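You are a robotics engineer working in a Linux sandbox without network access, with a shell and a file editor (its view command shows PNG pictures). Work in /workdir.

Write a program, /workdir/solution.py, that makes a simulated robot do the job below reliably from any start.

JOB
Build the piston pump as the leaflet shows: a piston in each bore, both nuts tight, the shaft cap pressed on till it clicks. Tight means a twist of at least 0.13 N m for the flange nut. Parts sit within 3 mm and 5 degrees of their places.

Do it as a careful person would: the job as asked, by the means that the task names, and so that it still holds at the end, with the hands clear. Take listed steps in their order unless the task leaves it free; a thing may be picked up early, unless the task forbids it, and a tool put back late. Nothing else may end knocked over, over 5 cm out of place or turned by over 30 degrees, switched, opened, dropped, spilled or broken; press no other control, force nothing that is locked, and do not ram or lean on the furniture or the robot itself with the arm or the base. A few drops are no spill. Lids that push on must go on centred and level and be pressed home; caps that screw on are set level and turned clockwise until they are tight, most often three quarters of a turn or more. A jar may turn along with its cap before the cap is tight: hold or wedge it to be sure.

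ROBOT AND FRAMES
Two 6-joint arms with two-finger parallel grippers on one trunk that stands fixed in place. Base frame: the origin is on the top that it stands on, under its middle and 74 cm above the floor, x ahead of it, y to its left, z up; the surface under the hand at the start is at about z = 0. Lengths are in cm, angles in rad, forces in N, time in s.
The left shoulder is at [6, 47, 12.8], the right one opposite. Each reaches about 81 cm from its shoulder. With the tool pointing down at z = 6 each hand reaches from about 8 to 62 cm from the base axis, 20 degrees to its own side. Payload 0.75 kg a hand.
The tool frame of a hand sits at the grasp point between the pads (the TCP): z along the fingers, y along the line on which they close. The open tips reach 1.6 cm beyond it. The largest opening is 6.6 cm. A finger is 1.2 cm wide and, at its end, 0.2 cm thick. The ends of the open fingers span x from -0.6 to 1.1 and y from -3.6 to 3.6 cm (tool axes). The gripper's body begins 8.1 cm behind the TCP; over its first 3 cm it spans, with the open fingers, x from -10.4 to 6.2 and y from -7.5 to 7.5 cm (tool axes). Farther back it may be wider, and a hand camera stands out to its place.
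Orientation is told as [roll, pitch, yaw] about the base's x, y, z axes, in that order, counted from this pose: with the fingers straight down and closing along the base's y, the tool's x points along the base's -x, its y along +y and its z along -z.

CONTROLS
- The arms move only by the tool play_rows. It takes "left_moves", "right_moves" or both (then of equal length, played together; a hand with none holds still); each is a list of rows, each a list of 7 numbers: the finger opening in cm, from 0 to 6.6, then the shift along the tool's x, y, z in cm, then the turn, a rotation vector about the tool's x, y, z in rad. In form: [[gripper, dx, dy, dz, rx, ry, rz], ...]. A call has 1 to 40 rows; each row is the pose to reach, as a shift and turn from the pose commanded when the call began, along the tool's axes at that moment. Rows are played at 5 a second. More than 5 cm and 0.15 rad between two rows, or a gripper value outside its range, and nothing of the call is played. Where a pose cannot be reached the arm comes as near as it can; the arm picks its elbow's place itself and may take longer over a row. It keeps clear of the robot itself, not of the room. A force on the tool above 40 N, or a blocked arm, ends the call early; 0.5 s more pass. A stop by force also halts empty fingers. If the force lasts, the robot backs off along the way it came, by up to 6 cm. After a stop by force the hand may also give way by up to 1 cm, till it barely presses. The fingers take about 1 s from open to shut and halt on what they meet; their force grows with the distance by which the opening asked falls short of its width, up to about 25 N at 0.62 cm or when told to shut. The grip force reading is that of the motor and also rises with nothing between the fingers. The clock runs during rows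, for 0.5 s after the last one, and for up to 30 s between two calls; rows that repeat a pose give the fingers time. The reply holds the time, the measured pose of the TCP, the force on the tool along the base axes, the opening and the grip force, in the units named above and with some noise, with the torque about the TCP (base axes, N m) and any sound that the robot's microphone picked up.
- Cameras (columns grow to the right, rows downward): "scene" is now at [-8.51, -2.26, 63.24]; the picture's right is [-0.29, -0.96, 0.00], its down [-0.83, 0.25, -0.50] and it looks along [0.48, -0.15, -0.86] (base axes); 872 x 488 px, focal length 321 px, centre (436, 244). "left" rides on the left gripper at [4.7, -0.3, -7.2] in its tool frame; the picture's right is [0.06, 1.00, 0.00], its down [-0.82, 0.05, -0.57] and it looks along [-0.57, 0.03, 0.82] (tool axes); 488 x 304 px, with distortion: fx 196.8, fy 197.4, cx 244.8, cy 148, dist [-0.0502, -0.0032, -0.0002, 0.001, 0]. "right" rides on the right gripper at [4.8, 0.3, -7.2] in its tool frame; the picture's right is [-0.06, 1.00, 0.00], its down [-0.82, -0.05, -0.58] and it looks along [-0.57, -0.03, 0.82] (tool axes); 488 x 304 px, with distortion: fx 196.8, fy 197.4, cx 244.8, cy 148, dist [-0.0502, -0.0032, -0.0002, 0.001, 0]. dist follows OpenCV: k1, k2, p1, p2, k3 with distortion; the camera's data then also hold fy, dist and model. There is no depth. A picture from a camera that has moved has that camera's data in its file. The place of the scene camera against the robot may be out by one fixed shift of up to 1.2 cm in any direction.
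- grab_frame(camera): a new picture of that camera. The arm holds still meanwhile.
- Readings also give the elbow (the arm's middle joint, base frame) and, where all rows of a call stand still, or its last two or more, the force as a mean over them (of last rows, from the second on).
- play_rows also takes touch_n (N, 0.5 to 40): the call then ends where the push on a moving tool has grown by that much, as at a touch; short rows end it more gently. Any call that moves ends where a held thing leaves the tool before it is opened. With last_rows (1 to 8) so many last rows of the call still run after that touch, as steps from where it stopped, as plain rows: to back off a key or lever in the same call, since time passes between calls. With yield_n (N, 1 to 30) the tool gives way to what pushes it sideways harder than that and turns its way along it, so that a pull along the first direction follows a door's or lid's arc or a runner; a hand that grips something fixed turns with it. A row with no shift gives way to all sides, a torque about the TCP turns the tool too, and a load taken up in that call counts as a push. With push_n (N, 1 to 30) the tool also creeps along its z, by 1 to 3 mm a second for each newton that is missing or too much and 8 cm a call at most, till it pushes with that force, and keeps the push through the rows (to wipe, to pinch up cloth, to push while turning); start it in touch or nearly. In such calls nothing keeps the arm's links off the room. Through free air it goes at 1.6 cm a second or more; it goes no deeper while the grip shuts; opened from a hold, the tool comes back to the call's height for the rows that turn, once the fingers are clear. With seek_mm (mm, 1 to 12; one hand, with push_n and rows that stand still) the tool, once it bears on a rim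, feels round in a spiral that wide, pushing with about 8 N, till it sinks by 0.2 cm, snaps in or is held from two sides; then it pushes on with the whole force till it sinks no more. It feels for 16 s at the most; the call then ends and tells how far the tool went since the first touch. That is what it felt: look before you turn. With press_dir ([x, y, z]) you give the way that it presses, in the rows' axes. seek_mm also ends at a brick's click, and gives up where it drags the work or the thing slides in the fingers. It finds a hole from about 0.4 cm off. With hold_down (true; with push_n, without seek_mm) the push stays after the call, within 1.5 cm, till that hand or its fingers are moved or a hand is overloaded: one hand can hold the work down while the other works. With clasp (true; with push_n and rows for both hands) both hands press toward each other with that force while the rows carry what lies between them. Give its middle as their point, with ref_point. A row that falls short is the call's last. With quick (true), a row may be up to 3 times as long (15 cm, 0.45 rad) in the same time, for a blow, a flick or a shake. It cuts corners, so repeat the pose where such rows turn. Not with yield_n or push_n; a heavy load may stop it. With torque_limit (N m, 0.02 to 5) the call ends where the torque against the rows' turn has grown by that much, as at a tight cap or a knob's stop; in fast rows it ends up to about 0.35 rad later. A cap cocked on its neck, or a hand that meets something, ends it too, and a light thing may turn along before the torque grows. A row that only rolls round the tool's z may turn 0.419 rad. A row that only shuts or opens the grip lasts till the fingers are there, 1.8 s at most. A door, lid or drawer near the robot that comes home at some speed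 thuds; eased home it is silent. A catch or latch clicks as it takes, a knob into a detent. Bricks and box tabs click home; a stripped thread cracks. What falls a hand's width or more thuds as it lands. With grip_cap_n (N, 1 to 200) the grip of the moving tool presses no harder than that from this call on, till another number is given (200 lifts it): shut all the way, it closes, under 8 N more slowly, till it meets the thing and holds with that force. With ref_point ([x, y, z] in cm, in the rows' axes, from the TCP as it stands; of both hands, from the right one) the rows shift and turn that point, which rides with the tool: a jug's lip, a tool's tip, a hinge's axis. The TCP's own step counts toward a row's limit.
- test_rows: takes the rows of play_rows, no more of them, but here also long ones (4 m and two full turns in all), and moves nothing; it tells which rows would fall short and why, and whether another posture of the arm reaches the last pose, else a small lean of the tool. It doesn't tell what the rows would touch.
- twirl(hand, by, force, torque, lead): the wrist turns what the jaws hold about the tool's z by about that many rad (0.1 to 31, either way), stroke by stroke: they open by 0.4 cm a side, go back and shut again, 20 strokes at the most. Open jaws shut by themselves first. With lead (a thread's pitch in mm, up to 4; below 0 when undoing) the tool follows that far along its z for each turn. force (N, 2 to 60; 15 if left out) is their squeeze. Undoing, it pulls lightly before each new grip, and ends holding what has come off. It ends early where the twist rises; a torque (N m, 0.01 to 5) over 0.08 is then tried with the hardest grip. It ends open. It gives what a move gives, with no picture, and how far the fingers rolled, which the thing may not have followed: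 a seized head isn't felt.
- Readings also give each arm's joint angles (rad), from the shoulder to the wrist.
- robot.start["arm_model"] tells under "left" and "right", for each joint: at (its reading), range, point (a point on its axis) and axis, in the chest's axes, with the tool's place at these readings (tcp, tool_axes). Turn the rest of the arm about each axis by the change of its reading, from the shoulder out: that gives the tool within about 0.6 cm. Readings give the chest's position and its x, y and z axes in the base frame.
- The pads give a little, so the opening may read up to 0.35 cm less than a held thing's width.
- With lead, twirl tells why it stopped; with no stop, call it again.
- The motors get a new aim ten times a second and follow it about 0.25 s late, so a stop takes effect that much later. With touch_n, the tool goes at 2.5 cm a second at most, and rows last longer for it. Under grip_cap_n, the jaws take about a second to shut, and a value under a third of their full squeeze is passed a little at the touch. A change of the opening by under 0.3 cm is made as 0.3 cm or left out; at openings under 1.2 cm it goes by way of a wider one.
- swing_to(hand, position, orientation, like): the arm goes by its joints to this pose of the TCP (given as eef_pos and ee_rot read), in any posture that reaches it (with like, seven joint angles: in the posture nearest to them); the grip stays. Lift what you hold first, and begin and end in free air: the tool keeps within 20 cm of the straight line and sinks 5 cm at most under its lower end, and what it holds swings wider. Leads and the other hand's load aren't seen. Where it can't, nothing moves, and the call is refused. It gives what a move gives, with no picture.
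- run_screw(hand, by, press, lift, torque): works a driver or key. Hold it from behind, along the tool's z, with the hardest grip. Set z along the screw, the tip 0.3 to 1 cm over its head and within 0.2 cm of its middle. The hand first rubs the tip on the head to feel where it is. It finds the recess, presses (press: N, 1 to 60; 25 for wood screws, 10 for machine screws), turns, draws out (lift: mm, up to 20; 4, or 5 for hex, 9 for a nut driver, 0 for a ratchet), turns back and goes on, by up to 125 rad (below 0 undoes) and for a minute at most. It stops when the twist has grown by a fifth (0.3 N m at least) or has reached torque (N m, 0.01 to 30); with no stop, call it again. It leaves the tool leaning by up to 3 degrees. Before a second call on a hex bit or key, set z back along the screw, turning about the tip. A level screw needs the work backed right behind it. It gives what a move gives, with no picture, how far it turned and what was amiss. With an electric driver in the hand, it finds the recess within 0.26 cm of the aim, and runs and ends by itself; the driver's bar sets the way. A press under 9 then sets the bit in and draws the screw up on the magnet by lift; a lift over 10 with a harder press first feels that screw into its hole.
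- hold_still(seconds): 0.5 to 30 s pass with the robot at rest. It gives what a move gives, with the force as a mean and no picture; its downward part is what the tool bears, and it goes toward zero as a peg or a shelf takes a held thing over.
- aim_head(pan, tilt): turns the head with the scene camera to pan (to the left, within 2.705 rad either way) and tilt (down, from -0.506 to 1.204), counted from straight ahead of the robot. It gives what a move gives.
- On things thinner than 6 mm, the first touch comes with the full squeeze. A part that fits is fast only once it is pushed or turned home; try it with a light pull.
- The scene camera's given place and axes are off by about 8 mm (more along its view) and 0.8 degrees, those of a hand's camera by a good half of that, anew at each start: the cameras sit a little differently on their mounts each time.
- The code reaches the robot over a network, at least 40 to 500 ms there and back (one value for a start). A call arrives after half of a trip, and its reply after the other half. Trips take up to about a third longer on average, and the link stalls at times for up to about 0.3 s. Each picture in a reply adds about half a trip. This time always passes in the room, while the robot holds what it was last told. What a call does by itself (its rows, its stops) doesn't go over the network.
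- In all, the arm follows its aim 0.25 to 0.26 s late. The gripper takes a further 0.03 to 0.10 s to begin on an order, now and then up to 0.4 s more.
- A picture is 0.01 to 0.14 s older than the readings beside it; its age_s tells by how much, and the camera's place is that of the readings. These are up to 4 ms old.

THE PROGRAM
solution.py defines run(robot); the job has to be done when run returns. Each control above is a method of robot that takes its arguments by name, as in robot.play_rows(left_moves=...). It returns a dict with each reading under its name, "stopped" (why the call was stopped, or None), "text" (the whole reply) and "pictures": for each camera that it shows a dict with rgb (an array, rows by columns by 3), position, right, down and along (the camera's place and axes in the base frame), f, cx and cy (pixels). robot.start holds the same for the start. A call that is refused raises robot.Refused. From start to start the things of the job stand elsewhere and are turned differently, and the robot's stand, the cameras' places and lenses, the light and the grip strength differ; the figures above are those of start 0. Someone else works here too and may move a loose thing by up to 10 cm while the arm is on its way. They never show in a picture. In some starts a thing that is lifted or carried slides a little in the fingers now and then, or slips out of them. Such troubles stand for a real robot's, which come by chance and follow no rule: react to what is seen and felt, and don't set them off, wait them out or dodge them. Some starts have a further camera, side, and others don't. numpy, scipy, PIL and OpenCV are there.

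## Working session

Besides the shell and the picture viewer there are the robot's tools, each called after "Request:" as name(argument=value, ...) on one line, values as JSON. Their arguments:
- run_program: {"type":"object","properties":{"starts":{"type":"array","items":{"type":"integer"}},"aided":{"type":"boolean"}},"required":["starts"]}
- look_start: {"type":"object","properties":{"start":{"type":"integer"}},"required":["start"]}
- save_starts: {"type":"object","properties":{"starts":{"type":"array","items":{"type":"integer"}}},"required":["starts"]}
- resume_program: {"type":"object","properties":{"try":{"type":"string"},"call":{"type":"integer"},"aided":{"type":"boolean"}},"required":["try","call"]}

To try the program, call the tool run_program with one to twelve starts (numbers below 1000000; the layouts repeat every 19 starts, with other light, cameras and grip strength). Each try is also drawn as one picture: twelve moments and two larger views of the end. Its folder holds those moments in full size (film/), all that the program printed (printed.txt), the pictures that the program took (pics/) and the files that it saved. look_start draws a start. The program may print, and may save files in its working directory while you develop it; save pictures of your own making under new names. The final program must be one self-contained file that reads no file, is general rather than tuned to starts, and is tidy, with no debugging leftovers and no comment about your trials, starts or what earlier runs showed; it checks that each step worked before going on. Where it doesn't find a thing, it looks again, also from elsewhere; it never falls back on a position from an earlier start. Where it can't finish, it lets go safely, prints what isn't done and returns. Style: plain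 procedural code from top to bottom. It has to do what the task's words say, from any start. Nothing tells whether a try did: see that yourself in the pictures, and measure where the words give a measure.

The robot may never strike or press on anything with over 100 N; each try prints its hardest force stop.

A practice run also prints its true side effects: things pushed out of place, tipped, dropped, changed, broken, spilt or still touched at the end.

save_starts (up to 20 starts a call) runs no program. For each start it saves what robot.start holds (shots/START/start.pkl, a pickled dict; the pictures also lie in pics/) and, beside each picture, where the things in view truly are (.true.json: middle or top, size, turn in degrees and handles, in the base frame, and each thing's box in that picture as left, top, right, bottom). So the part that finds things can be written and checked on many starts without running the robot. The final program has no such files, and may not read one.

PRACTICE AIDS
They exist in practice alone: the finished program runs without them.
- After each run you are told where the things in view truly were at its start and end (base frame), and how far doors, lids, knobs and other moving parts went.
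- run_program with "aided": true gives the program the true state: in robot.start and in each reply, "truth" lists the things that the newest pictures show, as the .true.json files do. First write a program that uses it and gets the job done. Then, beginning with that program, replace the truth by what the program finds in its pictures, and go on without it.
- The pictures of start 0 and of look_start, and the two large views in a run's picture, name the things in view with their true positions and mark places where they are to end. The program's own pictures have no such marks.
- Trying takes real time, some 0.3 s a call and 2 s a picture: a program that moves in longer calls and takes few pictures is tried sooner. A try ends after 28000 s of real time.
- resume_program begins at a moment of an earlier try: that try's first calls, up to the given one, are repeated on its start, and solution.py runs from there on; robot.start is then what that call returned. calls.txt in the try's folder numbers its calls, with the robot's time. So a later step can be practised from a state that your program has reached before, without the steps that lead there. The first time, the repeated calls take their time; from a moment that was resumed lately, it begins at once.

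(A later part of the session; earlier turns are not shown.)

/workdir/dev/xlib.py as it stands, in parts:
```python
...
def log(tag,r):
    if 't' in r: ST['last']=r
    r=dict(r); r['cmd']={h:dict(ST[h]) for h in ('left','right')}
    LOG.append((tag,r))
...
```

```bash
cd /workdir; cat > dev/off.py <<'E'
import numpy as np, cv2, pickle, sys
from scipy.spatial.transform import Rotation as Ro
from scipy.ndimage import map_coordinates
np.set_printoptions(precision=3,suppress=True,linewidth=200)
R0=np.diag([-1.,1,-1])
def Rz(a): c,s=np.cos(a),np.sin(a); return np.array([[c,-s,0],[s,c,0],[0,0,1.]])
def rv(w): return cv2.Rodrigues(np.array(w,float))[0]
def load(path):
    L=pickle.load(open(path,'rb')); out=[]; last=L[0][1]
    for n,(tag,r) in enumerate(L):
        if 't' in r: last=r
        if n and r.get('pictures'):
            for h,p in r['pictures'].items():
                if h not in('left','right'): continue
                R=np.array([p['right'],p['down'],p['along']]).T; u,s,v=np.linalg.svd(R)
                out.append(dict(tag=tag,h=h,pic=p,R=u@v,t=np.array(p['position']),rd=last,n=n,cmd=r.get('cmd')))
    return out
def proj(pic,R,t,P):
    c=(P-t)@R; z=np.maximum(c[:,2],.5); x=c[:,0]/z; y=c[:,1]/z
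    k1,k2,p1,p2,_=pic['dist']; r2=np.minimum(x*x+y*y,4); d=1+k1*r2+k2*r2*r2
    return np.stack([pic['f']*(x*d+2*p1*x*y+p2*(r2+2*x*x))+pic['cx'],pic['fy']*(y*d+p1*(r2+2*y*y)+2*p2*x*y)+pic['cy']],1)
class M:
    def __init__(s,cam): s.P=[];s.T=[];s.G=[];s.S=[];s.cam=cam;s.R=np.eye(3);s.t=np.zeros(3)
    def at(s,x,y,yaw,z=0): s.R=Rz(yaw); s.t=np.array([x,y,z])
    def add(s,n,P,T): s.P.append(P@s.R.T+s.t); s.T.append(T@s.R.T); s.G+=[n]*len(P)
    def line(s,n,a,b,k):
        a=np.array(a,float);b=np.array(b,float);u=(np.arange(k)+.5)/k
        s.add(n,a+u[:,None]*(b-a),np.tile((b-a)/np.linalg.norm(b-a),(k,1)))
    def circ(s,n,x,y,r,z,k=24,a0=0,a1=2*np.pi):
        a=a0+(a1-a0)*(np.arange(k)+.5)/k
        s.add(n,np.stack([x+r*np.cos(a),y+r*np.sin(a),z+0*a],1),np.stack([-np.sin(a),np.cos(a),0*a],1))
    def solid(s,ang,d,x,y,z0,z1):
        N=np.stack([np.cos(ang),np.sin(ang),0*ang],1); D=d+N[:,0]*x+N[:,1]*y
        N=np.vstack([N,[0,0,1],[0,0,-1]]); D=np.r_[D,z1,-z0]; N=N@s.R.T
        s.S.append((N,D+N@s.t))
    def poly(s,n,pts,z,k):
        for i in range(len(pts)):
            s.line(n,[*pts[i-1],z],[*pts[i],z],k[i%len(k)])
    def box(s,n,x,y,a,b,z0,z1,k=(4,4),bottom=True):
        pts=[(x-a/2,y-b/2),(x+a/2,y-b/2),(x+a/2,y+b/2),(x-a/2,y+b/2)]
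        s.poly(n+'.top',pts,z1,k)
        if bottom: s.poly(n+'.bot',pts,z0,k)
        s.solid(np.arange(4)*np.pi/2,np.array([a,b,a,b])/2,x,y,z0,z1)
    def sil(s,n,x,y,r,z0,z1,k=4):
        c=s.R.T@(s.cam-s.t)-[x,y,0]; d=np.hypot(*c[:2]); a=np.arctan2(c[1],c[0]); b=np.arccos(min(r/d,1))
        for e in(a+b,a-b): s.line(n,[x+r*np.cos(e),y+r*np.sin(e),z0],[x+r*np.cos(e),y+r*np.sin(e),z1],k)
    def cyl(s,n,x,y,r,z0,z1,k=24,top=True,bottom=True,sil=4):
        if top: s.circ(n+'.top',x,y,r,z1,k)
        if bottom: s.circ(n+'.bot',x,y,r,z0,k)
        if sil: s.sil(n+'.sil',x,y,r,z0,z1,sil)
        s.solid(np.arange(24)*np.pi/12,r*.992,x,y,z0,z1)
    def flange(s,n,R,r,L,z0,z1):
        b=np.arccos((R-r)/L)
        for z,m in((z1,'.top'),(z0,'.bot')):
            for sx in(1,-1):
                s.circ(n+m,sx*L,0,r,z,6,(sx<0)*np.pi-b,(sx<0)*np.pi+b)
                s.circ(n+m,0,0,R,z,5,(sx<0)*np.pi+b,(sx<0)*np.pi+np.pi-b)
                for sy in(1,-1): s.line(n+m,[sx*R*np.cos(b),sy*R*np.sin(b),z],[sx*(L+r*np.cos(b)),sy*r*np.sin(b),z],10)
        a=np.r_[np.arange(24)*np.pi/12,b,-b,np.pi-b,np.pi+b]
        s.solid(a,np.maximum(R,L*np.abs(np.cos(a))+r)-.01,0,0,z0,z1)
    def done(s): s.P=np.vstack(s.P); s.T=np.vstack(s.T); s.G=np.array(s.G); return s
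    def vis(s):
        ok=np.ones(len(s.P),bool); V=s.cam-s.P
        for N,D in s.S:
            a=s.P@N.T-(D-.015); b=V@N.T; b=np.where(np.abs(b)<1e-9,1e-9,b); t=-a/b
            lo=np.where(b<0,t,0).max(1); hi=np.where(b>0,t,1).min(1)
            ok&=~(np.maximum(lo,0)<np.minimum(hi,1))
        return ok
def world(p,cam):
    m=M(cam); rad=np.radians
    m.at(p['fx'],p['fy'],rad(p['fa']))
    m.box('blue',0,0,p['bl'],p['bw'],0,p['bh'],(14,24))
    m.flange('base',p['bR'],p['br'],p['bL'],p['bh'],p['bz'])
    m.cyl('pin',0,0,p['pinr'],p['bz'],p['pinz'],16,bottom=False,sil=2)
    for sx in(-1,1):
        m.cyl('stud',sx*p['sL'],0,p['sr'],p['bz'],p['sz'],12,bottom=False)
        for sy in(-1,1): m.circ('washer',sx*p['wx'],sy*p['wy'],p['wr'],p['bh']+.1,12)
        m.solid(np.arange(4)*np.pi/2,np.array([.75,1,.75,1]),sx*2.1,-4.2,1.,2.8)
    m.at(p['sx'],p['sy'],rad(p['sa']))
    m.box('sh',0,0,16,9,0,1.2,(12,20))
    m.box('sock',5.5,2.2,p['sockw'],p['sockw'],1.2,4)
    m.cyl('shaft',5.5,2.2,p['shr'],4,p['shz'],16,bottom=False,sil=8)
    m.cyl('collar',-5.5,2.2,p['cr'],1.2,p['cz']); m.cyl('collar2',-5.5,2.2,p['cr2'],p['cz'],2.6,bottom=False,sil=0); m.circ('collar.in',-5.5,2.2,p['cri'],2.6)
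    m.cyl('bear',0,2,p['ber'],1.2,2.3); m.circ('bear.in',0,2,p['beri'],2.3); m.circ('bear.a',0,2,p['bera'],2.3); m.circ('bear.b',0,2,p['berb'],2.3)
    m.cyl('cap',4.5,-2.8,p['capr'],1.2,p['capz'])
    for x in(-5.5,-.5):
        m.cyl('nutf',x,-2.6,1.1,1.2,p['nfz'],bottom=False,sil=0); a=np.arange(6)*np.pi/3+rad(p['na'])
        m.poly('nut.hex',[(x+p['nr']/.866*np.cos(b),-2.6+p['nr']/.866*np.sin(b)) for b in a],2.6,(3,)); m.solid(a+np.pi/6,p['nr'],x,-2.6,1.2,2.6); m.circ('nut.in',x,-2.6,p['nri'],2.6,12)
    m.at(p['px'],p['py'],rad(p['pa']))
    m.box('ph',0,0,25,8,0,1.2,(10,28))
    m.cyl('valve',-8.5,0,p['vr'],2.4,3,40,sil=0); m.circ('valve.in',-8.5,0,p['vri'],3)
    for a0 in(0,np.pi):
        m.circ('valve.k1',-8.5,0,p['vk1'],3,10,a0+.5,a0+2.6);m.circ('valve.k2',-8.5,0,p['vk2'],3,10,a0+.5,a0+2.6)
    m.cyl('ret',0,0,p['rr'],2.4,2.8,40,sil=0); m.circ('ret.in',0,0,p['rri'],2.8)
    for k in range(7):
        a=rad(p['ra'])+k*2*np.pi/7; m.circ('ret.hole',p['rpc']*np.cos(a),p['rpc']*np.sin(a),p['rhr'],2.8,12)
    m.cyl('thr',8.5,0,p['tr'],2.4,3,40,sil=0); m.circ('thr.in',8.5,0,p['tri'],3)
    m.at(p['qx'],p['qy'],rad(p['qa']))
    m.box('qh',0,0,17,8.4,0,1.2,(12,20))
    for x,y in[(-6,-2),(-2,-2),(2,-2),(6,-2),(-4,2),(0,2),(4,2)]:
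        m.box('qsock',x,y,p['qw'],p['qw'],1.2,3,(3,3),bottom=False)
        m.cyl('head',x,y,p['hr'],p['hz0'],p['hz'],16,sil=0); m.cyl('slip',x,y,p['slr'],4.7,p['hz0'],top=False,bottom=False,sil=2); m.cyl('pis',x,y,p['pr'],3,4.4,top=False,bottom=False,sil=2)
    m.at(p['ax'],p['ay'],rad(p['aa']))
    m.cyl('barrel',0,0,p['ar'],0,p['az'],48,sil=6); m.cyl('boss',0,0,p['abr'],p['az'],5,bottom=False,sil=0); m.circ('boss.in',0,0,p['abi'],5)
    for k in range(7):
        a=k*2*np.pi/7; m.circ('bore',p['apc']*np.cos(a),p['apc']*np.sin(a),p['ahr'],p['az'],12)
    m.at(p['hx'],p['hy'],rad(p['ha']))
    m.flange('hfl',p['hR'],p['hfr'],p['hL'],0,p['hfz']); m.cyl('hbody',0,0,p['hbr'],p['hfz'],p['hbz'],48,sil=8); m.cyl('neck',0,0,p['hnr'],p['hbz'],9.8,36,sil=2); m.circ('neck.in',0,0,p['hir'],9.8)
    for sx in(-1,1): m.circ('hhole',sx*p['hhL'],0,p['hhr'],p['hfz'],12)
    return m.done()
P0=dict(fx=25.4,fy=-1,fa=-90,bl=22,bw=12,bh=1.,bR=4.,br=1.35,bL=7,bz=3,pinr=.8,pinz=4.5,sL=7,sr=.5,sz=6,wx=9.8,wy=4.8,wr=.8,
 sx=17.05,sy=-26.27,sa=-91,sockw=3,shr=.8,shz=12,cr=1.5,cz=2.2,cr2=1.25,cri=1.1,ber=1.75,beri=.85,bera=1.5,berb=1.15,capr=1.1,capz=3.1,nfz=1.45,na=0,nr=.85,nri=.5,
 px=41.8,py=23.8,pa=-99,vr=2.9,vri=.85,vk1=1.75,vk2=2.3,rr=2.9,rri=1.35,ra=0,rpc=2.1,rhr=.6,tr=2.9,tri=.85,
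 qx=5.87,qy=20.4,qa=-106,qw=2.2,hr=.8,hz0=5.5,hz=5.9,slr=.55,pr=.55,ax=9.4,ay=-13.6,aa=-91,ar=2.9,az=3.8,abr=1.05,abi=.85,apc=2.1,ahr=.6,
 hx=31.3,hy=-31.8,ha=-99,hR=4,hfr=1.35,hL=7,hfz=1.,hbr=3.5,hbz=7.8,hnr=2.3,hir=.9,hhL=7,hhr=.58)
def prep(v):
    im=v['pic']['rgb'].astype(np.float32); v['im']=cv2.GaussianBlur(im,(0,0),.6)
    g=cv2.GaussianBlur(im,(0,0),1.).max(2)
    n,l=cv2.connectedComponents(cv2.morphologyEx((g<62).astype(np.uint8),cv2.MORPH_OPEN,np.ones((3,3))))
    m=np.isin(l,[x for x in(l[290,100],l[290,390],l[200,120],l[200,370]) if x]).astype(np.uint8); m[:100]=0
    v['mask']=cv2.dilate(m,np.ones((7,7)))>0
def pts(v,m):
    uv=proj(v['pic'],v['R'],v['t'],m.P); d=proj(v['pic'],v['R'],v['t'],m.P+.01*m.T)-uv
    c=(m.P-v['t'])@v['R']
    n=np.stack([-d[:,1],d[:,0]],1); n/=np.linalg.norm(n,axis=1)[:,None]+1e-12
    ok=m.vis()&(c[:,2]>3)&(np.hypot(c[:,0],c[:,1])<1.9*c[:,2])&(uv[:,0]>3)&(uv[:,0]<484)&(uv[:,1]>3)&(uv[:,1]<300)&(np.linalg.norm(c,axis=1)<45)
    i=np.where(ok)[0]; i=i[~v['mask'][uv[i,1].astype(int),uv[i,0].astype(int)]]
    return i,uv[i],n[i]
def search(v,uv,n,W):
    s=np.arange(-W-1,W+1.01,.5); X=(uv[:,None]+n[:,None]*s[None,:,None]).astype(np.float32)
    I=cv2.remap(v['im'],X[...,0],X[...,1],cv2.INTER_CUBIC,borderMode=cv2.BORDER_REPLICATE)
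    g=np.linalg.norm(I[:,2:]-I[:,:-2],axis=2); s=s[1:-1]
    pk=(g[:,1:-1]>=g[:,:-2])&(g[:,1:-1]>g[:,2:]); sc=pk*np.sqrt(g[:,1:-1])*np.exp(-.5*(s[1:-1]/W)**2*1.5)
    j=sc.argmax(1)+1; k=np.arange(len(j)); a,b,c=g[k,j-1],g[k,j],g[k,j+1]
    off=s[j]+.25*(a-c)/np.minimum(a-2*b+c,-1e-6)
    return off,np.where(pk.any(1),np.clip((b-4)/20,0,1),0)
def coarse(v,m,W=28):
    im=cv2.GaussianBlur(v['im'],(0,0),1.); gx=cv2.Sobel(im,-1,1,0)/8; gy=cv2.Sobel(im,-1,0,1)/8
    best=(-1,); R=v['R']; G=[]
    for k in range(8):
        a=k*np.pi/8; g=np.minimum(np.linalg.norm(gx*np.cos(a)+gy*np.sin(a),axis=2),15)-.5*np.minimum(np.linalg.norm(-gx*np.sin(a)+gy*np.cos(a),axis=2),15); g[v['mask']]=2; G.append(g)
    G=np.array(G); i,uv,n=pts(v,m); P=m.P[i]; o=np.round(np.arctan2(n[:,1],n[:,0])/np.pi*8).astype(int)%8
    for a in np.arange(-.11,.111,.01):
      for b in np.arange(-.11,.111,.01):
        for c in(-.04,-.02,0,.02,.04):
            Q=R@rv([a,b,c]); u=np.round(proj(v['pic'],Q,v['t'],P)).astype(int); sc=G[o,np.clip(u[:,1],0,303),np.clip(u[:,0],0,487)].sum()
            if sc>best[0]: best=(sc,Q)
    v['R']=best[1]
def jac(v,P,n):
    J=[]; u0=proj(v['pic'],v['R'],v['t'],P)
    for k in range(6):
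        e=np.zeros(6); e[k]=1e-4
        J.append(((proj(v['pic'],rv(e[3:])@v['R'],v['t']+e[:3],P)-u0)*n).sum(1)/1e-4)
    return np.array(J).T
def refine(v,p,Ws=(6,5,4,3,3,2,2,2)):
    for W in Ws:
        m=world(p,v['t']); i,uv,n=pts(v,m); off,w=search(v,uv,n,W); J=jac(v,m.P[i],n); x=np.zeros(6)
        for _ in range(5):
            r=off-J@x; ww=w/(1+(r/(W/4))**2); x=np.linalg.solve(J.T@(J*ww[:,None])+np.diag([1,1,1,100,100,100]),J.T@(ww*off))
        v['t']=v['t']+x[:3]; v['R']=rv(x[3:])@v['R']
    return len(i),np.mean((np.abs(r)<.7)&(w>.2))
def draw(v,p,S=3):
    m=world(p,v['t']); i,uv,n=pts(v,m); im=cv2.resize(v['pic']['rgb'],None,fx=S,fy=S,interpolation=cv2.INTER_CUBIC)[...,::-1].copy()
    for u in uv: cv2.circle(im,tuple(np.round(((u+.5)*S-.5)*16).astype(int)),20,(255,0,255),-1,cv2.LINE_AA,4)
    return im
def sheet(ims,cols,f):
    ims=ims+[0*ims[0]]*(-len(ims)%cols); cv2.imwrite(f,np.vstack([np.hstack(ims[k:k+cols]) for k in range(0,len(ims),cols)]))
E
cat > dev/o1.py <<'E'
from off import *
V=load('../runs/004_start0/log.pkl')
for k,v in enumerate(V):
    prep(v); v['R0']=v['R']; v['t0']=v['t']
    coarse(v,world(P0,v['t'])); q=refine(v,P0)
    print(k,v['tag'],q[0],round(q[1],2),'dt',v['t']-v['t0'],'dr',np.degrees(Ro.from_matrix(v['R']@v['R0'].T).as_rotvec()),'cam',np.degrees(Ro.from_matrix(v['R0'].T@v['R']).as_rotvec()))
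pickle.dump(V,open('V0.pkl','wb'))
E
cd dev; time python3 o1.py
```

```text
0 housing 448 0.45 dt [ 0.535  0.505 -0.369] dr [-2.193  0.316 -2.262] cam [ 1.31  -2.76   0.832]
1 housing 416 0.63 dt [ 0.032  0.032 -0.415] dr [-1.649 -0.945 -1.441] cam [-0.013 -2.165  1.002]
2 housing 342 0.61 dt [ 0.309  0.208 -0.371] dr [-1.2   -0.383 -1.402] cam [ 0.234 -1.812  0.464]
3 housing 521 0.42 dt [-0.105 -0.019 -0.31 ] dr [-0.917 -0.656 -1.314] cam [ 0.968 -1.205  0.781]
4 housing 221 0.62 dt [ 0.603 -0.119 -0.557] dr [-1.398  0.016 -0.582] cam [-0.897 -1.214 -0.128]
5 housing 348 0.41 dt [ 0.615  0.402 -0.243] dr [-0.266  0.99  -2.027] cam [ 0.966 -1.721  1.126]
6 housing 168 0.66 dt [ 1.097 -0.391  0.247] dr [1.359 0.299 0.077] cam [0.81  0.434 1.048]
7 housing 494 0.59 dt [-0.011  0.436 -0.095] dr [-1.23   0.982 -1.516] cam [ 1.542 -1.316  0.816]
8 shaftholder 947 0.58 dt [ 0.26   0.074 -0.042] dr [-1.065 -0.858 -1.969] cam [ 0.496 -2.183  0.857]
9 shaftholder 825 0.52 dt [ 0.058 -0.249  0.   ] dr [-0.576 -1.754 -1.328] cam [-0.363 -2.042  0.934]
10 shaftholder 769 0.64 dt [-0.14  -0.324  0.021] dr [-0.852 -1.51  -1.989] cam [ 1.701 -1.27   1.567]
11 shaftholder 767 0.62 dt [ 0.644  0.007 -0.222] dr [-0.994 -0.562 -1.658] cam [-0.933 -1.489  0.983]
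12 shaftholder 656 0.7 dt [ 0.419 -0.501 -0.103] dr [-0.765 -0.738 -2.111] cam [ 0.261 -0.39   2.317]
13 shaftholder 446 0.71 dt [ 0.786 -0.472 -0.189] dr [-0.441 -0.294 -2.057] cam [-0.461 -0.972  1.832]
14 collar 509 0.68 dt [ 0.566 -0.215 -0.231] dr [-0.695 -0.348 -1.282] cam [-0.715 -0.455  1.237]
15 collar 473 0.65 dt [ 0.602 -0.344  0.071] dr [ 0.024 -1.512 -1.17 ] cam [-0.04  -0.206  1.9  ]
16 collar 379 0.61 dt [-0.059 -0.533  0.304] dr [-0.93  -2.719 -1.38 ] cam [1.916 0.177 2.542]
17 barrel 761 0.56 dt [-0.115  0.105 -0.221] dr [-0.456 -1.64  -2.138] cam [ 0.23  -2.611  0.774]
18 barrel 468 0.6 dt [-0.087  0.074 -0.182] dr [-0.851 -2.232 -1.596] cam [ 0.568 -2.603  1.073]
19 barrel 534 0.56 dt [-0.238  0.072 -0.289] dr [-0.351 -2.059 -1.847] cam [ 0.06  -2.759  0.4  ]
20 barrel 528 0.52 dt [-0.343  0.185 -0.314] dr [-0.123 -1.044 -1.612] cam [-0.061 -1.915 -0.179]
21 barrel 617 0.61 dt [ 0.328  0.496 -0.377] dr [-1.486 -1.048 -1.95 ] cam [-0.678 -2.506  0.608]
22 barrel 317 0.62 dt [-0.263 -0.198 -0.204] dr [-0.614 -2.094 -1.939] cam [ 2.112 -1.533  1.308]
23 fixture 518 0.37 dt [ 1.511 -1.666 -0.781] dr [ 0.843 -2.259 -1.688] cam [-1.63  -2.416  0.413]
24 fixture 584 0.5 dt [-0.263  0.21  -0.257] dr [-0.909 -1.625 -2.149] cam [ 0.231 -2.746  0.7  ]
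25 fixture 413 0.34 dt [0.318 0.054 0.475] dr [ 0.475 -1.062 -2.464] cam [-1.057 -1.126  2.245]
26 fixture 475 0.48 dt [ 0.532  0.032 -0.019] dr [-0.392 -0.964 -2.056] cam [-0.84  -0.702  2.028]
27 fixture 782 0.61 dt [-0.266 -0.253 -0.26 ] dr [-0.161 -1.451 -2.041] cam [ 1.047 -1.984  1.123]
28 fixture 421 0.45 dt [ 0.008 -0.545  0.024] dr [ 0.065 -1.559 -2.119] cam [ 1.491 -1.002  1.924]
29 fixture 478 0.43 dt [ 0.39  -0.724 -0.164] dr [-0.79  -0.979  0.438] cam [ 0.347 -0.19  -1.272]
30 fixture 310 0.32 dt [0.587 0.623 0.76 ] dr [ 1.615 -0.051 -2.307] cam [-0.177 -1.389  2.443]
31 fixture 451 0.46 dt [-0.378 -0.118 -0.186] dr [-0.969 -1.834 -1.618] cam [ 0.178 -2.62   0.156]
32 plates 645 0.56 dt [-1.438 -0.12   0.543] dr [2.355 0.095 0.699] cam [1.236 2.051 0.557]
33 plates 496 0.52 dt [-1.175 -0.423  0.829] dr [ 3.373 -0.788  0.546] cam [0.984 3.329 0.498]
34 plates 441 0.54 dt [-1.028  0.057  0.481] dr [ 2.354 -0.276  1.587] cam [ 0.912  2.7   -0.111]
35 plates 435 0.75 dt [0.06  0.432 1.075] dr [ 0.575  3.519 -0.068] cam [3.53  0.347 0.366]
36 plates 393 0.59 dt [-0.126  0.322  1.25 ] dr [3.675 1.223 0.985] cam [ 3.723 -0.215 -1.436]
37 plates 427 0.78 dt [-0.281  0.689  0.202] dr [1.268 1.606 1.437] cam [1.6   1.873 0.427]
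38 plates 356 0.71 dt [-0.189  0.377  0.996] dr [0.691 2.831 0.163] cam [2.841 0.623 0.241]
39 valve 394 0.63 dt [-0.134  0.247  1.014] dr [0.141 3.389 0.538] cam [ 3.388  0.4   -0.393]
40 valve 304 0.65 dt [-0.257  0.611  0.025] dr [1.235 1.497 2.075] cam [1.476 2.405 0.331]
41 thrust 392 0.67 dt [-0.321  0.747  1.005] dr [ 0.559  2.137 -0.091] cam [2.204 0.083 0.159]
42 thrust 306 0.65 dt [-0.067  0.852  0.126] dr [1.552 0.786 2.001] cam [1.029 2.382 0.547]
43 pistons 508 0.68 dt [1.011 1.423 1.018] dr [2.915 1.098 0.375] cam [ 2.972 -0.592 -0.813]
44 pistons 437 0.6 dt [1.134 1.067 1.533] dr [2.692 1.186 0.497] cam [ 2.751 -0.967 -0.629]
45 pistons 440 0.38 dt [ 0.331 -0.262  0.989] dr [3.846 0.554 1.533] cam [ 3.886  0.513 -1.443]
46 pistons 559 0.54 dt [0.348 0.981 0.843] dr [2.029 0.976 0.754] cam [1.42  1.853 0.434]
47 pistons 225 0.66 dt [1.854 1.157 0.71 ] dr [2.761 1.311 0.618] cam [-0.392 -2.159 -2.216]
48 pistons 368 0.31 dt [ 0.032  0.026 -0.05 ] dr [1.871 1.387 3.308] cam [ 1.862  2.392 -2.679]
49 pistons 383 0.31 dt [0.029 0.08  0.171] dr [4.871 0.331 0.377] cam [ 4.862  0.513 -0.276]
50 fixtureL 470 0.34 dt [1.449 0.598 0.389] dr [ 3.123 -0.096  0.898] cam [2.85  1.506 0.428]
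51 fixtureL 425 0.24 dt [-0.11   0.152  0.323] dr [1.666 1.476 2.004] cam [ 2.108  0.522 -2.063]
52 fixtureL 371 0.37 dt [ 2.019 -0.071  0.903] dr [1.569 1.574 0.6  ] cam [1.707 1.506 0.341]
53 fixtureL 539 0.44 dt [ 0.129  1.891 -0.024] dr [0.701 1.352 2.254] cam [-0.351  0.054 -2.697]
54 fixtureL 317 0.21 dt [0.08  0.051 0.155] dr [ 5.93  -1.356  0.866] cam [4.994 2.725 2.319]
55 fixtureL 278 0.25 dt [0.661 0.046 0.134] dr [ 2.386 -0.081  0.3  ] cam [2.181 0.804 0.62 ]
real	0m39.167s
user	0m37.106s
sys	0m0.985s
```

```bash
cd /workdir/dev; cat > o2.py <<'E'
from off import *
import json,os
V=pickle.load(open(sys.argv[1],'rb')); p=dict(P0)
if os.path.exists('p.json'): p.update(json.load(open('p.json')))
K=list(p); 
sig=np.array([.03 if k in('sx','sy','px','py','qx','qy','ax','ay','hx','hy') else .3 if k in('sa','pa','qa','aa','ha') else 5 if k in('fa','ra','na') else .5 for k in K])
for W in eval(sys.argv[3]):
    N=len(K); H=np.zeros((N,N)); g=np.zeros(N); B=[]; stat={}
    for v in V:
        m=world(p,v['t']); i,uv,n=pts(v,m); off,w=search(v,uv,n,W); J=jac(v,m.P[i],n)
        A=np.zeros((len(i),N))
        for j,k in enumerate(K):
            q=dict(p); q[k]+=1e-3; P=world(q,v['t']).P[i]; ch=np.abs(P-m.P[i]).sum(1)>0
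            if ch.any(): A[ch,j]=((proj(v['pic'],v['R'],v['t'],P[ch])-uv[ch])*n[ch]).sum(1)/1e-3
        B.append([J,A,off,w,off.copy(),m.G[i]])
    for it in range(4):
        H=np.diag(.3/sig**2); g=H@np.array([P0[k]-p[k] for k in K]); S=[]
        for J,A,off,w,r,G in B:
            ww=w/(1+(r/(W/4))**2); Hi=np.linalg.inv(J.T@(J*ww[:,None])+np.diag([1,1,1,100,100,100])); C=A.T@(J*ww[:,None]); b=J.T@(ww*off)
            H=H+A.T@(A*ww[:,None])-C@Hi@C.T; g=g+A.T@(ww*off)-C@Hi@b; S.append((Hi,C,b))
        x=np.linalg.solve(H,g); Y=[]
        for b_,(Hi,C,b) in zip(B,S):
            y=Hi@(b-C.T@x); b_[4]=b_[2]-b_[0]@y-b_[1]@x; Y.append(y)
    for j,k in enumerate(K): p[k]+=x[j]
    for v,y in zip(V,Y): v['t']=v['t']+y[:3]; v['R']=rv(y[3:])@v['R']
    print(W,np.mean(np.concatenate([(np.abs(b[4])<.7)&(b[3]>.2) for b in B])),flush=True)
print({k:round(float(x),3) for k,x in p.items()})
print([round(float(np.mean((np.abs(b[4])<.7)&(b[3]>.2))),2) for b in B])
G=np.concatenate([b[5] for b in B]); r=np.concatenate([b[4] for b in B]); w=np.concatenate([b[3] for b in B])
print('; '.join(f"{k} {np.mean((np.abs(r[G==k])<.7)&(w[G==k]>.2)):.2f} {np.median(r[G==k]):.2f}" for k in sorted(set(G))))
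json.dump(p,open('p.json','w')); pickle.dump(V,open(sys.argv[2],'wb'))
E
time python3 o2.py V0.pkl V1.pkl "[5,4,4,3,3]"
cat > o3.py <<'E'
from off import *
import json
V=pickle.load(open(sys.argv[1],'rb')); p=json.load(open('p.json'))
sheet([draw(V[int(k)],p,2) for k in sys.argv[2:]],2,'../pics/a.png')
E
python3 o3.py V1.pkl 25 29 6 48 52 20
```

```text
5 0.5561511557177615
4 0.5925138561992256
4 0.6006715207303731
3 0.6226212513883747
3 0.6292535981256275
{'fx': 25.196, 'fy': -0.786, 'fa': -89.494, 'bl': 21.96, 'bw': 11.991, 'bh': 1.016, 'bR': 4.064, 'br': 1.588, 'bL': 6.898, 'bz': 3.074, 'pinr': 0.724, 'pinz': 4.788, 'sL': 7.033, 'sr': 0.419, 'sz': 6.32, 'wx': 9.891, 'wy': 4.907, 'wr': 0.831, 'sx': 17.049, 'sy': -26.329, 'sa': -91.177, 'sockw': 3.197, 'shr': 0.78, 'shz': 11.89, 'cr': 1.447, 'cz': 2.08, 'cr2': 1.094, 'cri': 1.094, 'ber': 1.719, 'beri': 0.87, 'bera': 1.431, 'berb': 1.122, 'capr': 1.064, 'capz': 3.062, 'nfz': 1.405, 'na': -8.079, 'nr': 0.844, 'nri': 0.505, 'px': 41.927, 'py': 23.953, 'pa': -98.05, 'vr': 2.861, 'vri': 0.908, 'vk1': 1.836, 'vk2': 2.365, 'rr': 2.863, 'rri': 1.325, 'ra': -0.016, 'rpc': 2.099, 'rhr': 0.613, 'tr': 2.851, 'tri': 0.906, 'qx': 5.832, 'qy': 20.469, 'qa': -105.75, 'qw': 2.407, 'hr': 0.767, 'hz0': 5.93, 'hz': 5.932, 'slr': 0.714, 'pr': 0.509, 'ax': 9.328, 'ay': -13.721, 'aa': -90.705, 'ar': 2.888, 'az': 3.936, 'abr': 0.865, 'abi': 0.865, 'apc': 2.098, 'ahr': 0.587, 'hx': 31.277, 'hy': -31.848, 'ha': -99.028, 'hR': 3.99, 'hfr': 1.605, 'hL': 6.803, 'hfz': 1.218, 'hbr': 3.585, 'hbz': 7.785, 'hnr': 2.37, 'hir': 0.993, 'hhL': 6.812, 'hhr': 0.535}
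[0.61, 0.76, 0.73, 0.45, 0.79, 0.45, 0.87, 0.89, 0.71, 0.68, 0.77, 0.8, 0.88, 0.89, 0.81, 0.8, 0.62, 0.59, 0.68, 0.58, 0.57, 0.65, 0.66, 0.42, 0.48, 0.41, 0.56, 0.67, 0.54, 0.41, 0.37, 0.39, 0.69, 0.65, 0.77, 0.86, 0.69, 0.79, 0.83, 0.76, 0.74, 0.83, 0.66, 0.79, 0.78, 0.33, 0.73, 0.81, 0.33, 0.32, 0.37, 0.35, 0.35, 0.4, 0.19, 0.3]
barrel.bot 0.74 -0.23; barrel.sil 0.68 -0.04; barrel.top 0.64 0.11; base.bot 0.04 -0.23; base.top 0.15 -0.02; bear.a 0.95 -0.01; bear.b 0.97 0.01; bear.bot 0.55 -0.36; bear.in 0.89 -0.02; bear.sil 0.81 -0.05; bear.top 0.91 0.11; blue.bot 0.28 -0.03; blue.top 0.23 0.01; bore 0.69 -0.12; boss.in 0.81 -0.10; boss.top 0.81 -0.10; cap.bot 0.96 -0.16; cap.sil 0.90 0.02; cap.top 0.95 0.06; collar.bot 0.72 -0.05; collar.in 0.95 -0.04; collar.sil 0.73 0.01; collar.top 0.74 0.01; collar2.top 0.95 -0.04; hbody.bot 0.77 0.05; hbody.sil 0.80 0.03; hbody.top 0.82 -0.03; head.bot 0.70 0.01; head.top 0.70 0.01; hfl.bot 0.77 -0.02; hfl.top 0.85 -0.02; hhole 0.88 -0.03; neck.bot 0.79 -0.14; neck.in 0.64 -0.09; neck.sil 0.68 0.09; neck.top 0.78 0.04; nut.hex 0.54 -0.10; nut.in 0.96 -0.02; nutf.top 0.73 -0.12; ph.bot 0.60 -0.42; ph.top 0.60 -0.11; pin.sil 0.11 -0.14; pin.top 0.13 0.13; pis.sil 0.43 -0.00; qh.bot 0.50 -0.65; qh.top 0.72 -0.02; qsock.top 0.62 -0.01; ret.bot 0.51 -0.56; ret.hole 0.88 -0.05; ret.in 0.88 0.02; ret.top 0.78 0.14; sh.bot 0.43 -0.72; sh.top 0.81 -0.19; shaft.sil 0.68 -0.02; shaft.top 0.62 -0.17; slip.sil 0.42 -0.04; sock.bot 0.71 -0.05; sock.top 0.84 0.05; stud.sil 0.18 0.05; stud.top 0.23 0.00; thr.bot 0.45 -0.49; thr.in 0.77 -0.02; thr.top 0.77 0.15; valve.bot 0.61 -0.39; valve.in 0.85 0.02; valve.k1 0.97 0.02; valve.k2 1.00 0.01; valve.top 0.89 0.08; washer 0.17 0.04
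real	2m52.064s
user	2m52.003s
sys	0m0.799s
```

View /workdir/pics/a.png

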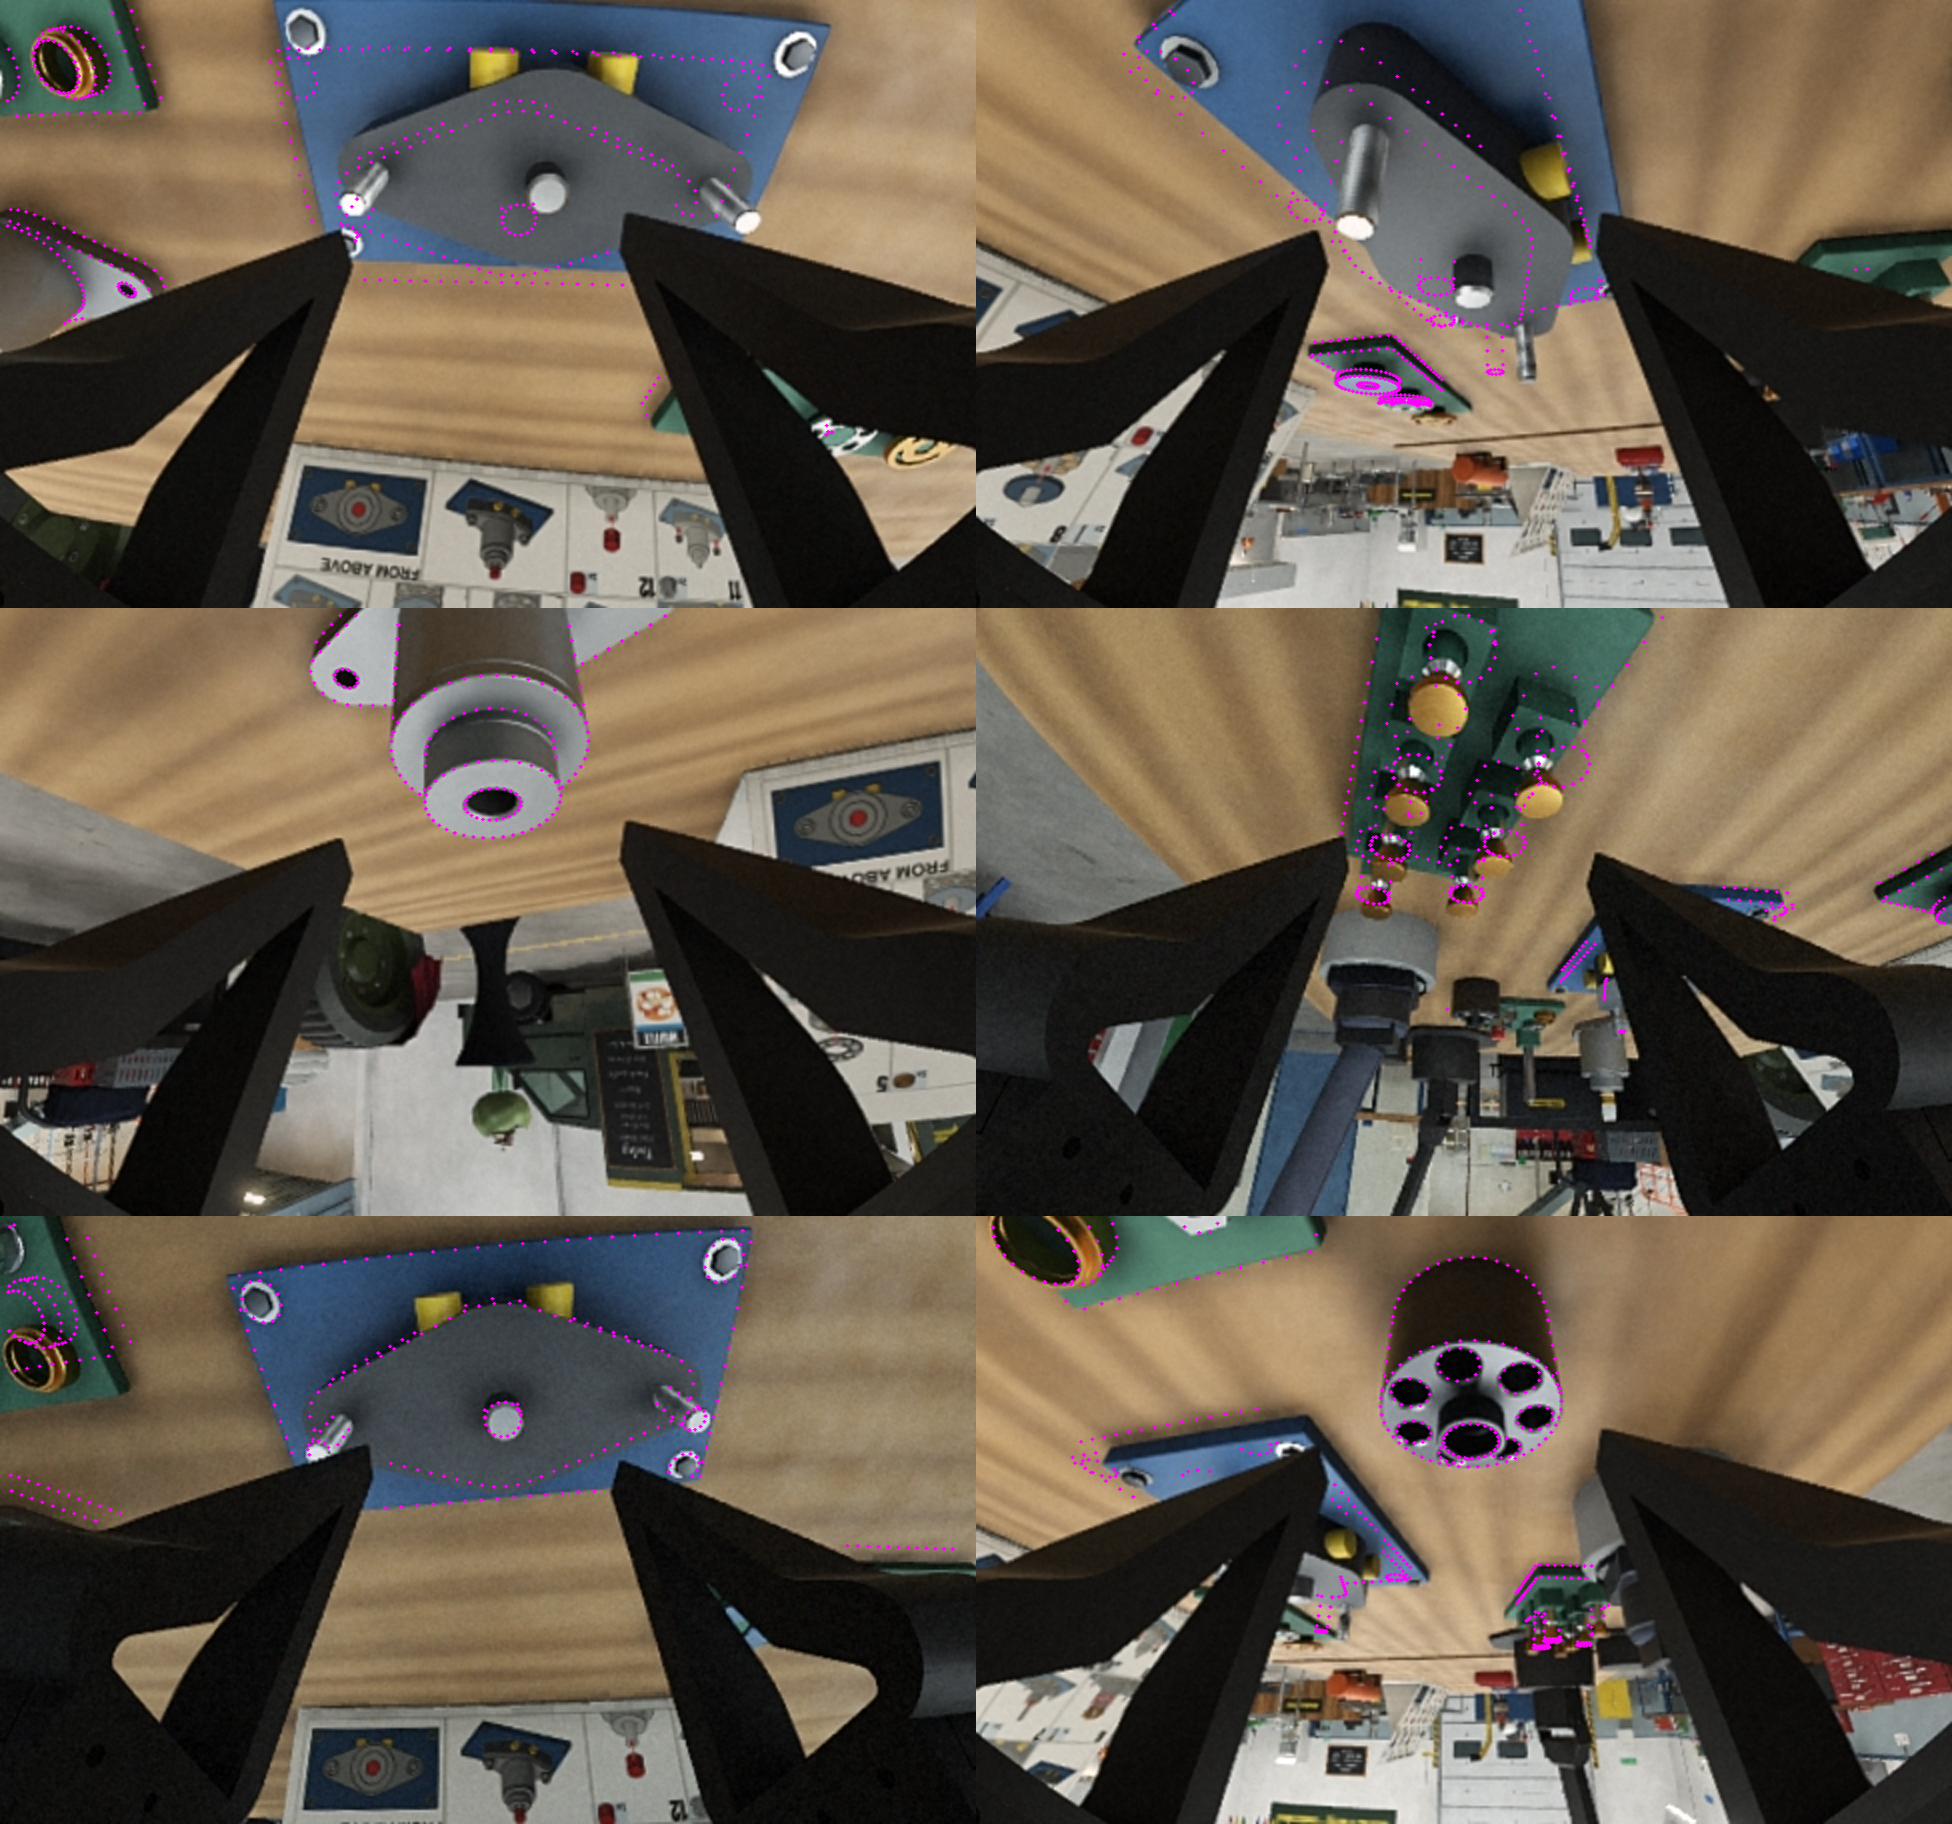

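```bash
cd /workdir/dev; cat > kin.py <<'E'
from off import *
from scipy.optimize import least_squares
SH={'left':np.array([6,47,12.8]),'right':np.array([6,-47,12.8])}
def Ry(a): c,s=np.cos(a),np.sin(a); return np.array([[c,0,s],[0,1,0],[-s,0,c]])
def joints(h,r):
    q=np.array(r[h+'_joint angles'])[[0,1,3,4,5,6]]
    return q*([-1,1,1,-1,1,-1] if h=='left' else 1)
def chain(h,q):
    A=Rz(q[0]); B=A@Ry(q[1]); C=B@Ry(q[2]); D=C@Rz(q[3]); E=D@Ry(q[4]); F=E@Rz(q[5])
    s=SH[h]; e=s+B@[6,0,30]; w=e+C[:,2]*30; p=w+E[:,2]*20
    return p,F,np.array([s,s,e,w,w,w]),np.array([[0,0,1],A[:,1],A[:,1],C[:,2],D[:,1],E[:,2]])
def rdpose(h,r): return np.array(r[h+'_eef_pos']),Ro.from_euler('xyz',r[h+'_ee_rot']).as_matrix()@R0
E
cat > o4.py <<'E'
from kin import *
import json
V=pickle.load(open(sys.argv[1],'rb')); p=json.load(open('p.json'))
good=eval(sys.argv[2])
def pred(v,x):
    h=v['h']; q=joints(h,v['rd']); tcp,F,O,A=chain(h,q)
    arm=np.cross(A,tcp-5*F[:,2]-O)[:,2]/30
    dq=x[:6]+np.array([0,x[12],x[13],x[15],x[14],0])*arm
    R=v['R0']@rv(x[9:12]); t=v['t0']+v['R0']@x[6:9]
    for k in range(5,-1,-1):
        Q=rv(A[k]*dq[k]); R=Q@R; t=O[k]+Q@(t-O[k])
    return R,t
for h in('right','left'):
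    S=[v for k,v in enumerate(V) if v['h']==h and k in good]
    def f(x):
        o=[]
        for v in S:
            R,t=pred(v,x); o+=[*(t-v['t']),*(20*Ro.from_matrix(R@v['R'].T).as_rotvec())]
        return np.r_[o,x*np.r_[[1]*6,.1,.1,.1,5,5,5,1,1,1,1]]
    s=least_squares(f,np.zeros(16),loss='soft_l1',f_scale=.1)
    print(h,'off',np.degrees(s.x[:6]),'mount',s.x[6:9],np.degrees(s.x[9:12]),'sag',np.degrees(s.x[12:]))
    for k,v in enumerate(V):
        if v['h']!=h: continue
        R,t=pred(v,s.x)
        if k in good and len(sys.argv)<4: print(k,v['tag'],t-v['t'],np.degrees(Ro.from_matrix(R@v['R'].T).as_rotvec()),'fk',chain(h,joints(h,v['rd']))[0]-rdpose(h,v['rd'])[0])
        if k not in good: v['R'],v['t']=R,t
if len(sys.argv)>3:
    import off
    p.update(fx=23.7,fy=-.55,fa=-90,bL=6.8,sL=6.8,br=1.6,cr2=1.3,abr=1.05,hz0=5.5,slr=.55,na=0)
    json.dump(p,open('p.json','w'))
    for k,v in enumerate(V):
        if k not in good: print(k,refine(v,p,(9,7,5,4,3,3,2)))
    pickle.dump(V,open(sys.argv[3],'wb'))
E
sed -i 's/fx=25.4,fy=-1,/fx=23.7,fy=-.55,/' off.py
python3 o4.py V1.pkl "[0,1,2,4,6,7,8,9,10,11,12,13,14,15,16,17,18,19,21,22,32,33,34,35,36,37,38,39,40,41,42,43,44,46,47]" V2.pkl;  python3 o3.py V2.pkl 25 29 48 52
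```

```text
right off [ 0.13  -0.236 -0.13  -1.377  0.501  2.168] mount [ 0.287 -0.072  0.373] [ 0.048 -0.5   -0.146] sag [-0.069 -0.031  0.036  0.096]
left off [ 1.263 -1.093 -3.445 -0.545  2.864  0.222] mount [-0.302 -0.032 -0.335] [0.631 0.032 0.047] sag [-0.539 -3.236  2.558 -1.571]
3 (518, np.float64(0.6061776061776062))
5 (296, np.float64(0.625))
20 (515, np.float64(0.6116504854368932))
23 (468, np.float64(0.5854700854700855))
24 (569, np.float64(0.5518453427065027))
25 (434, np.float64(0.4769585253456221))
26 (453, np.float64(0.6578366445916115))
27 (835, np.float64(0.6407185628742516))
28 (465, np.float64(0.3935483870967742))
29 (449, np.float64(0.5144766146993318))
30 (277, np.float64(0.5487364620938628))
31 (429, np.float64(0.5291375291375291))
45 (431, np.float64(0.3990719257540603))
48 (402, np.float64(0.44527363184079605))
49 (390, np.float64(0.7230769230769231))
50 (390, np.float64(0.5948717948717949))
51 (366, np.float64(0.6502732240437158))
52 (370, np.float64(0.5432432432432432))
53 (621, np.float64(0.533011272141707))
54 (293, np.float64(0.5494880546075085))
55 (269, np.float64(0.5576208178438662))
```

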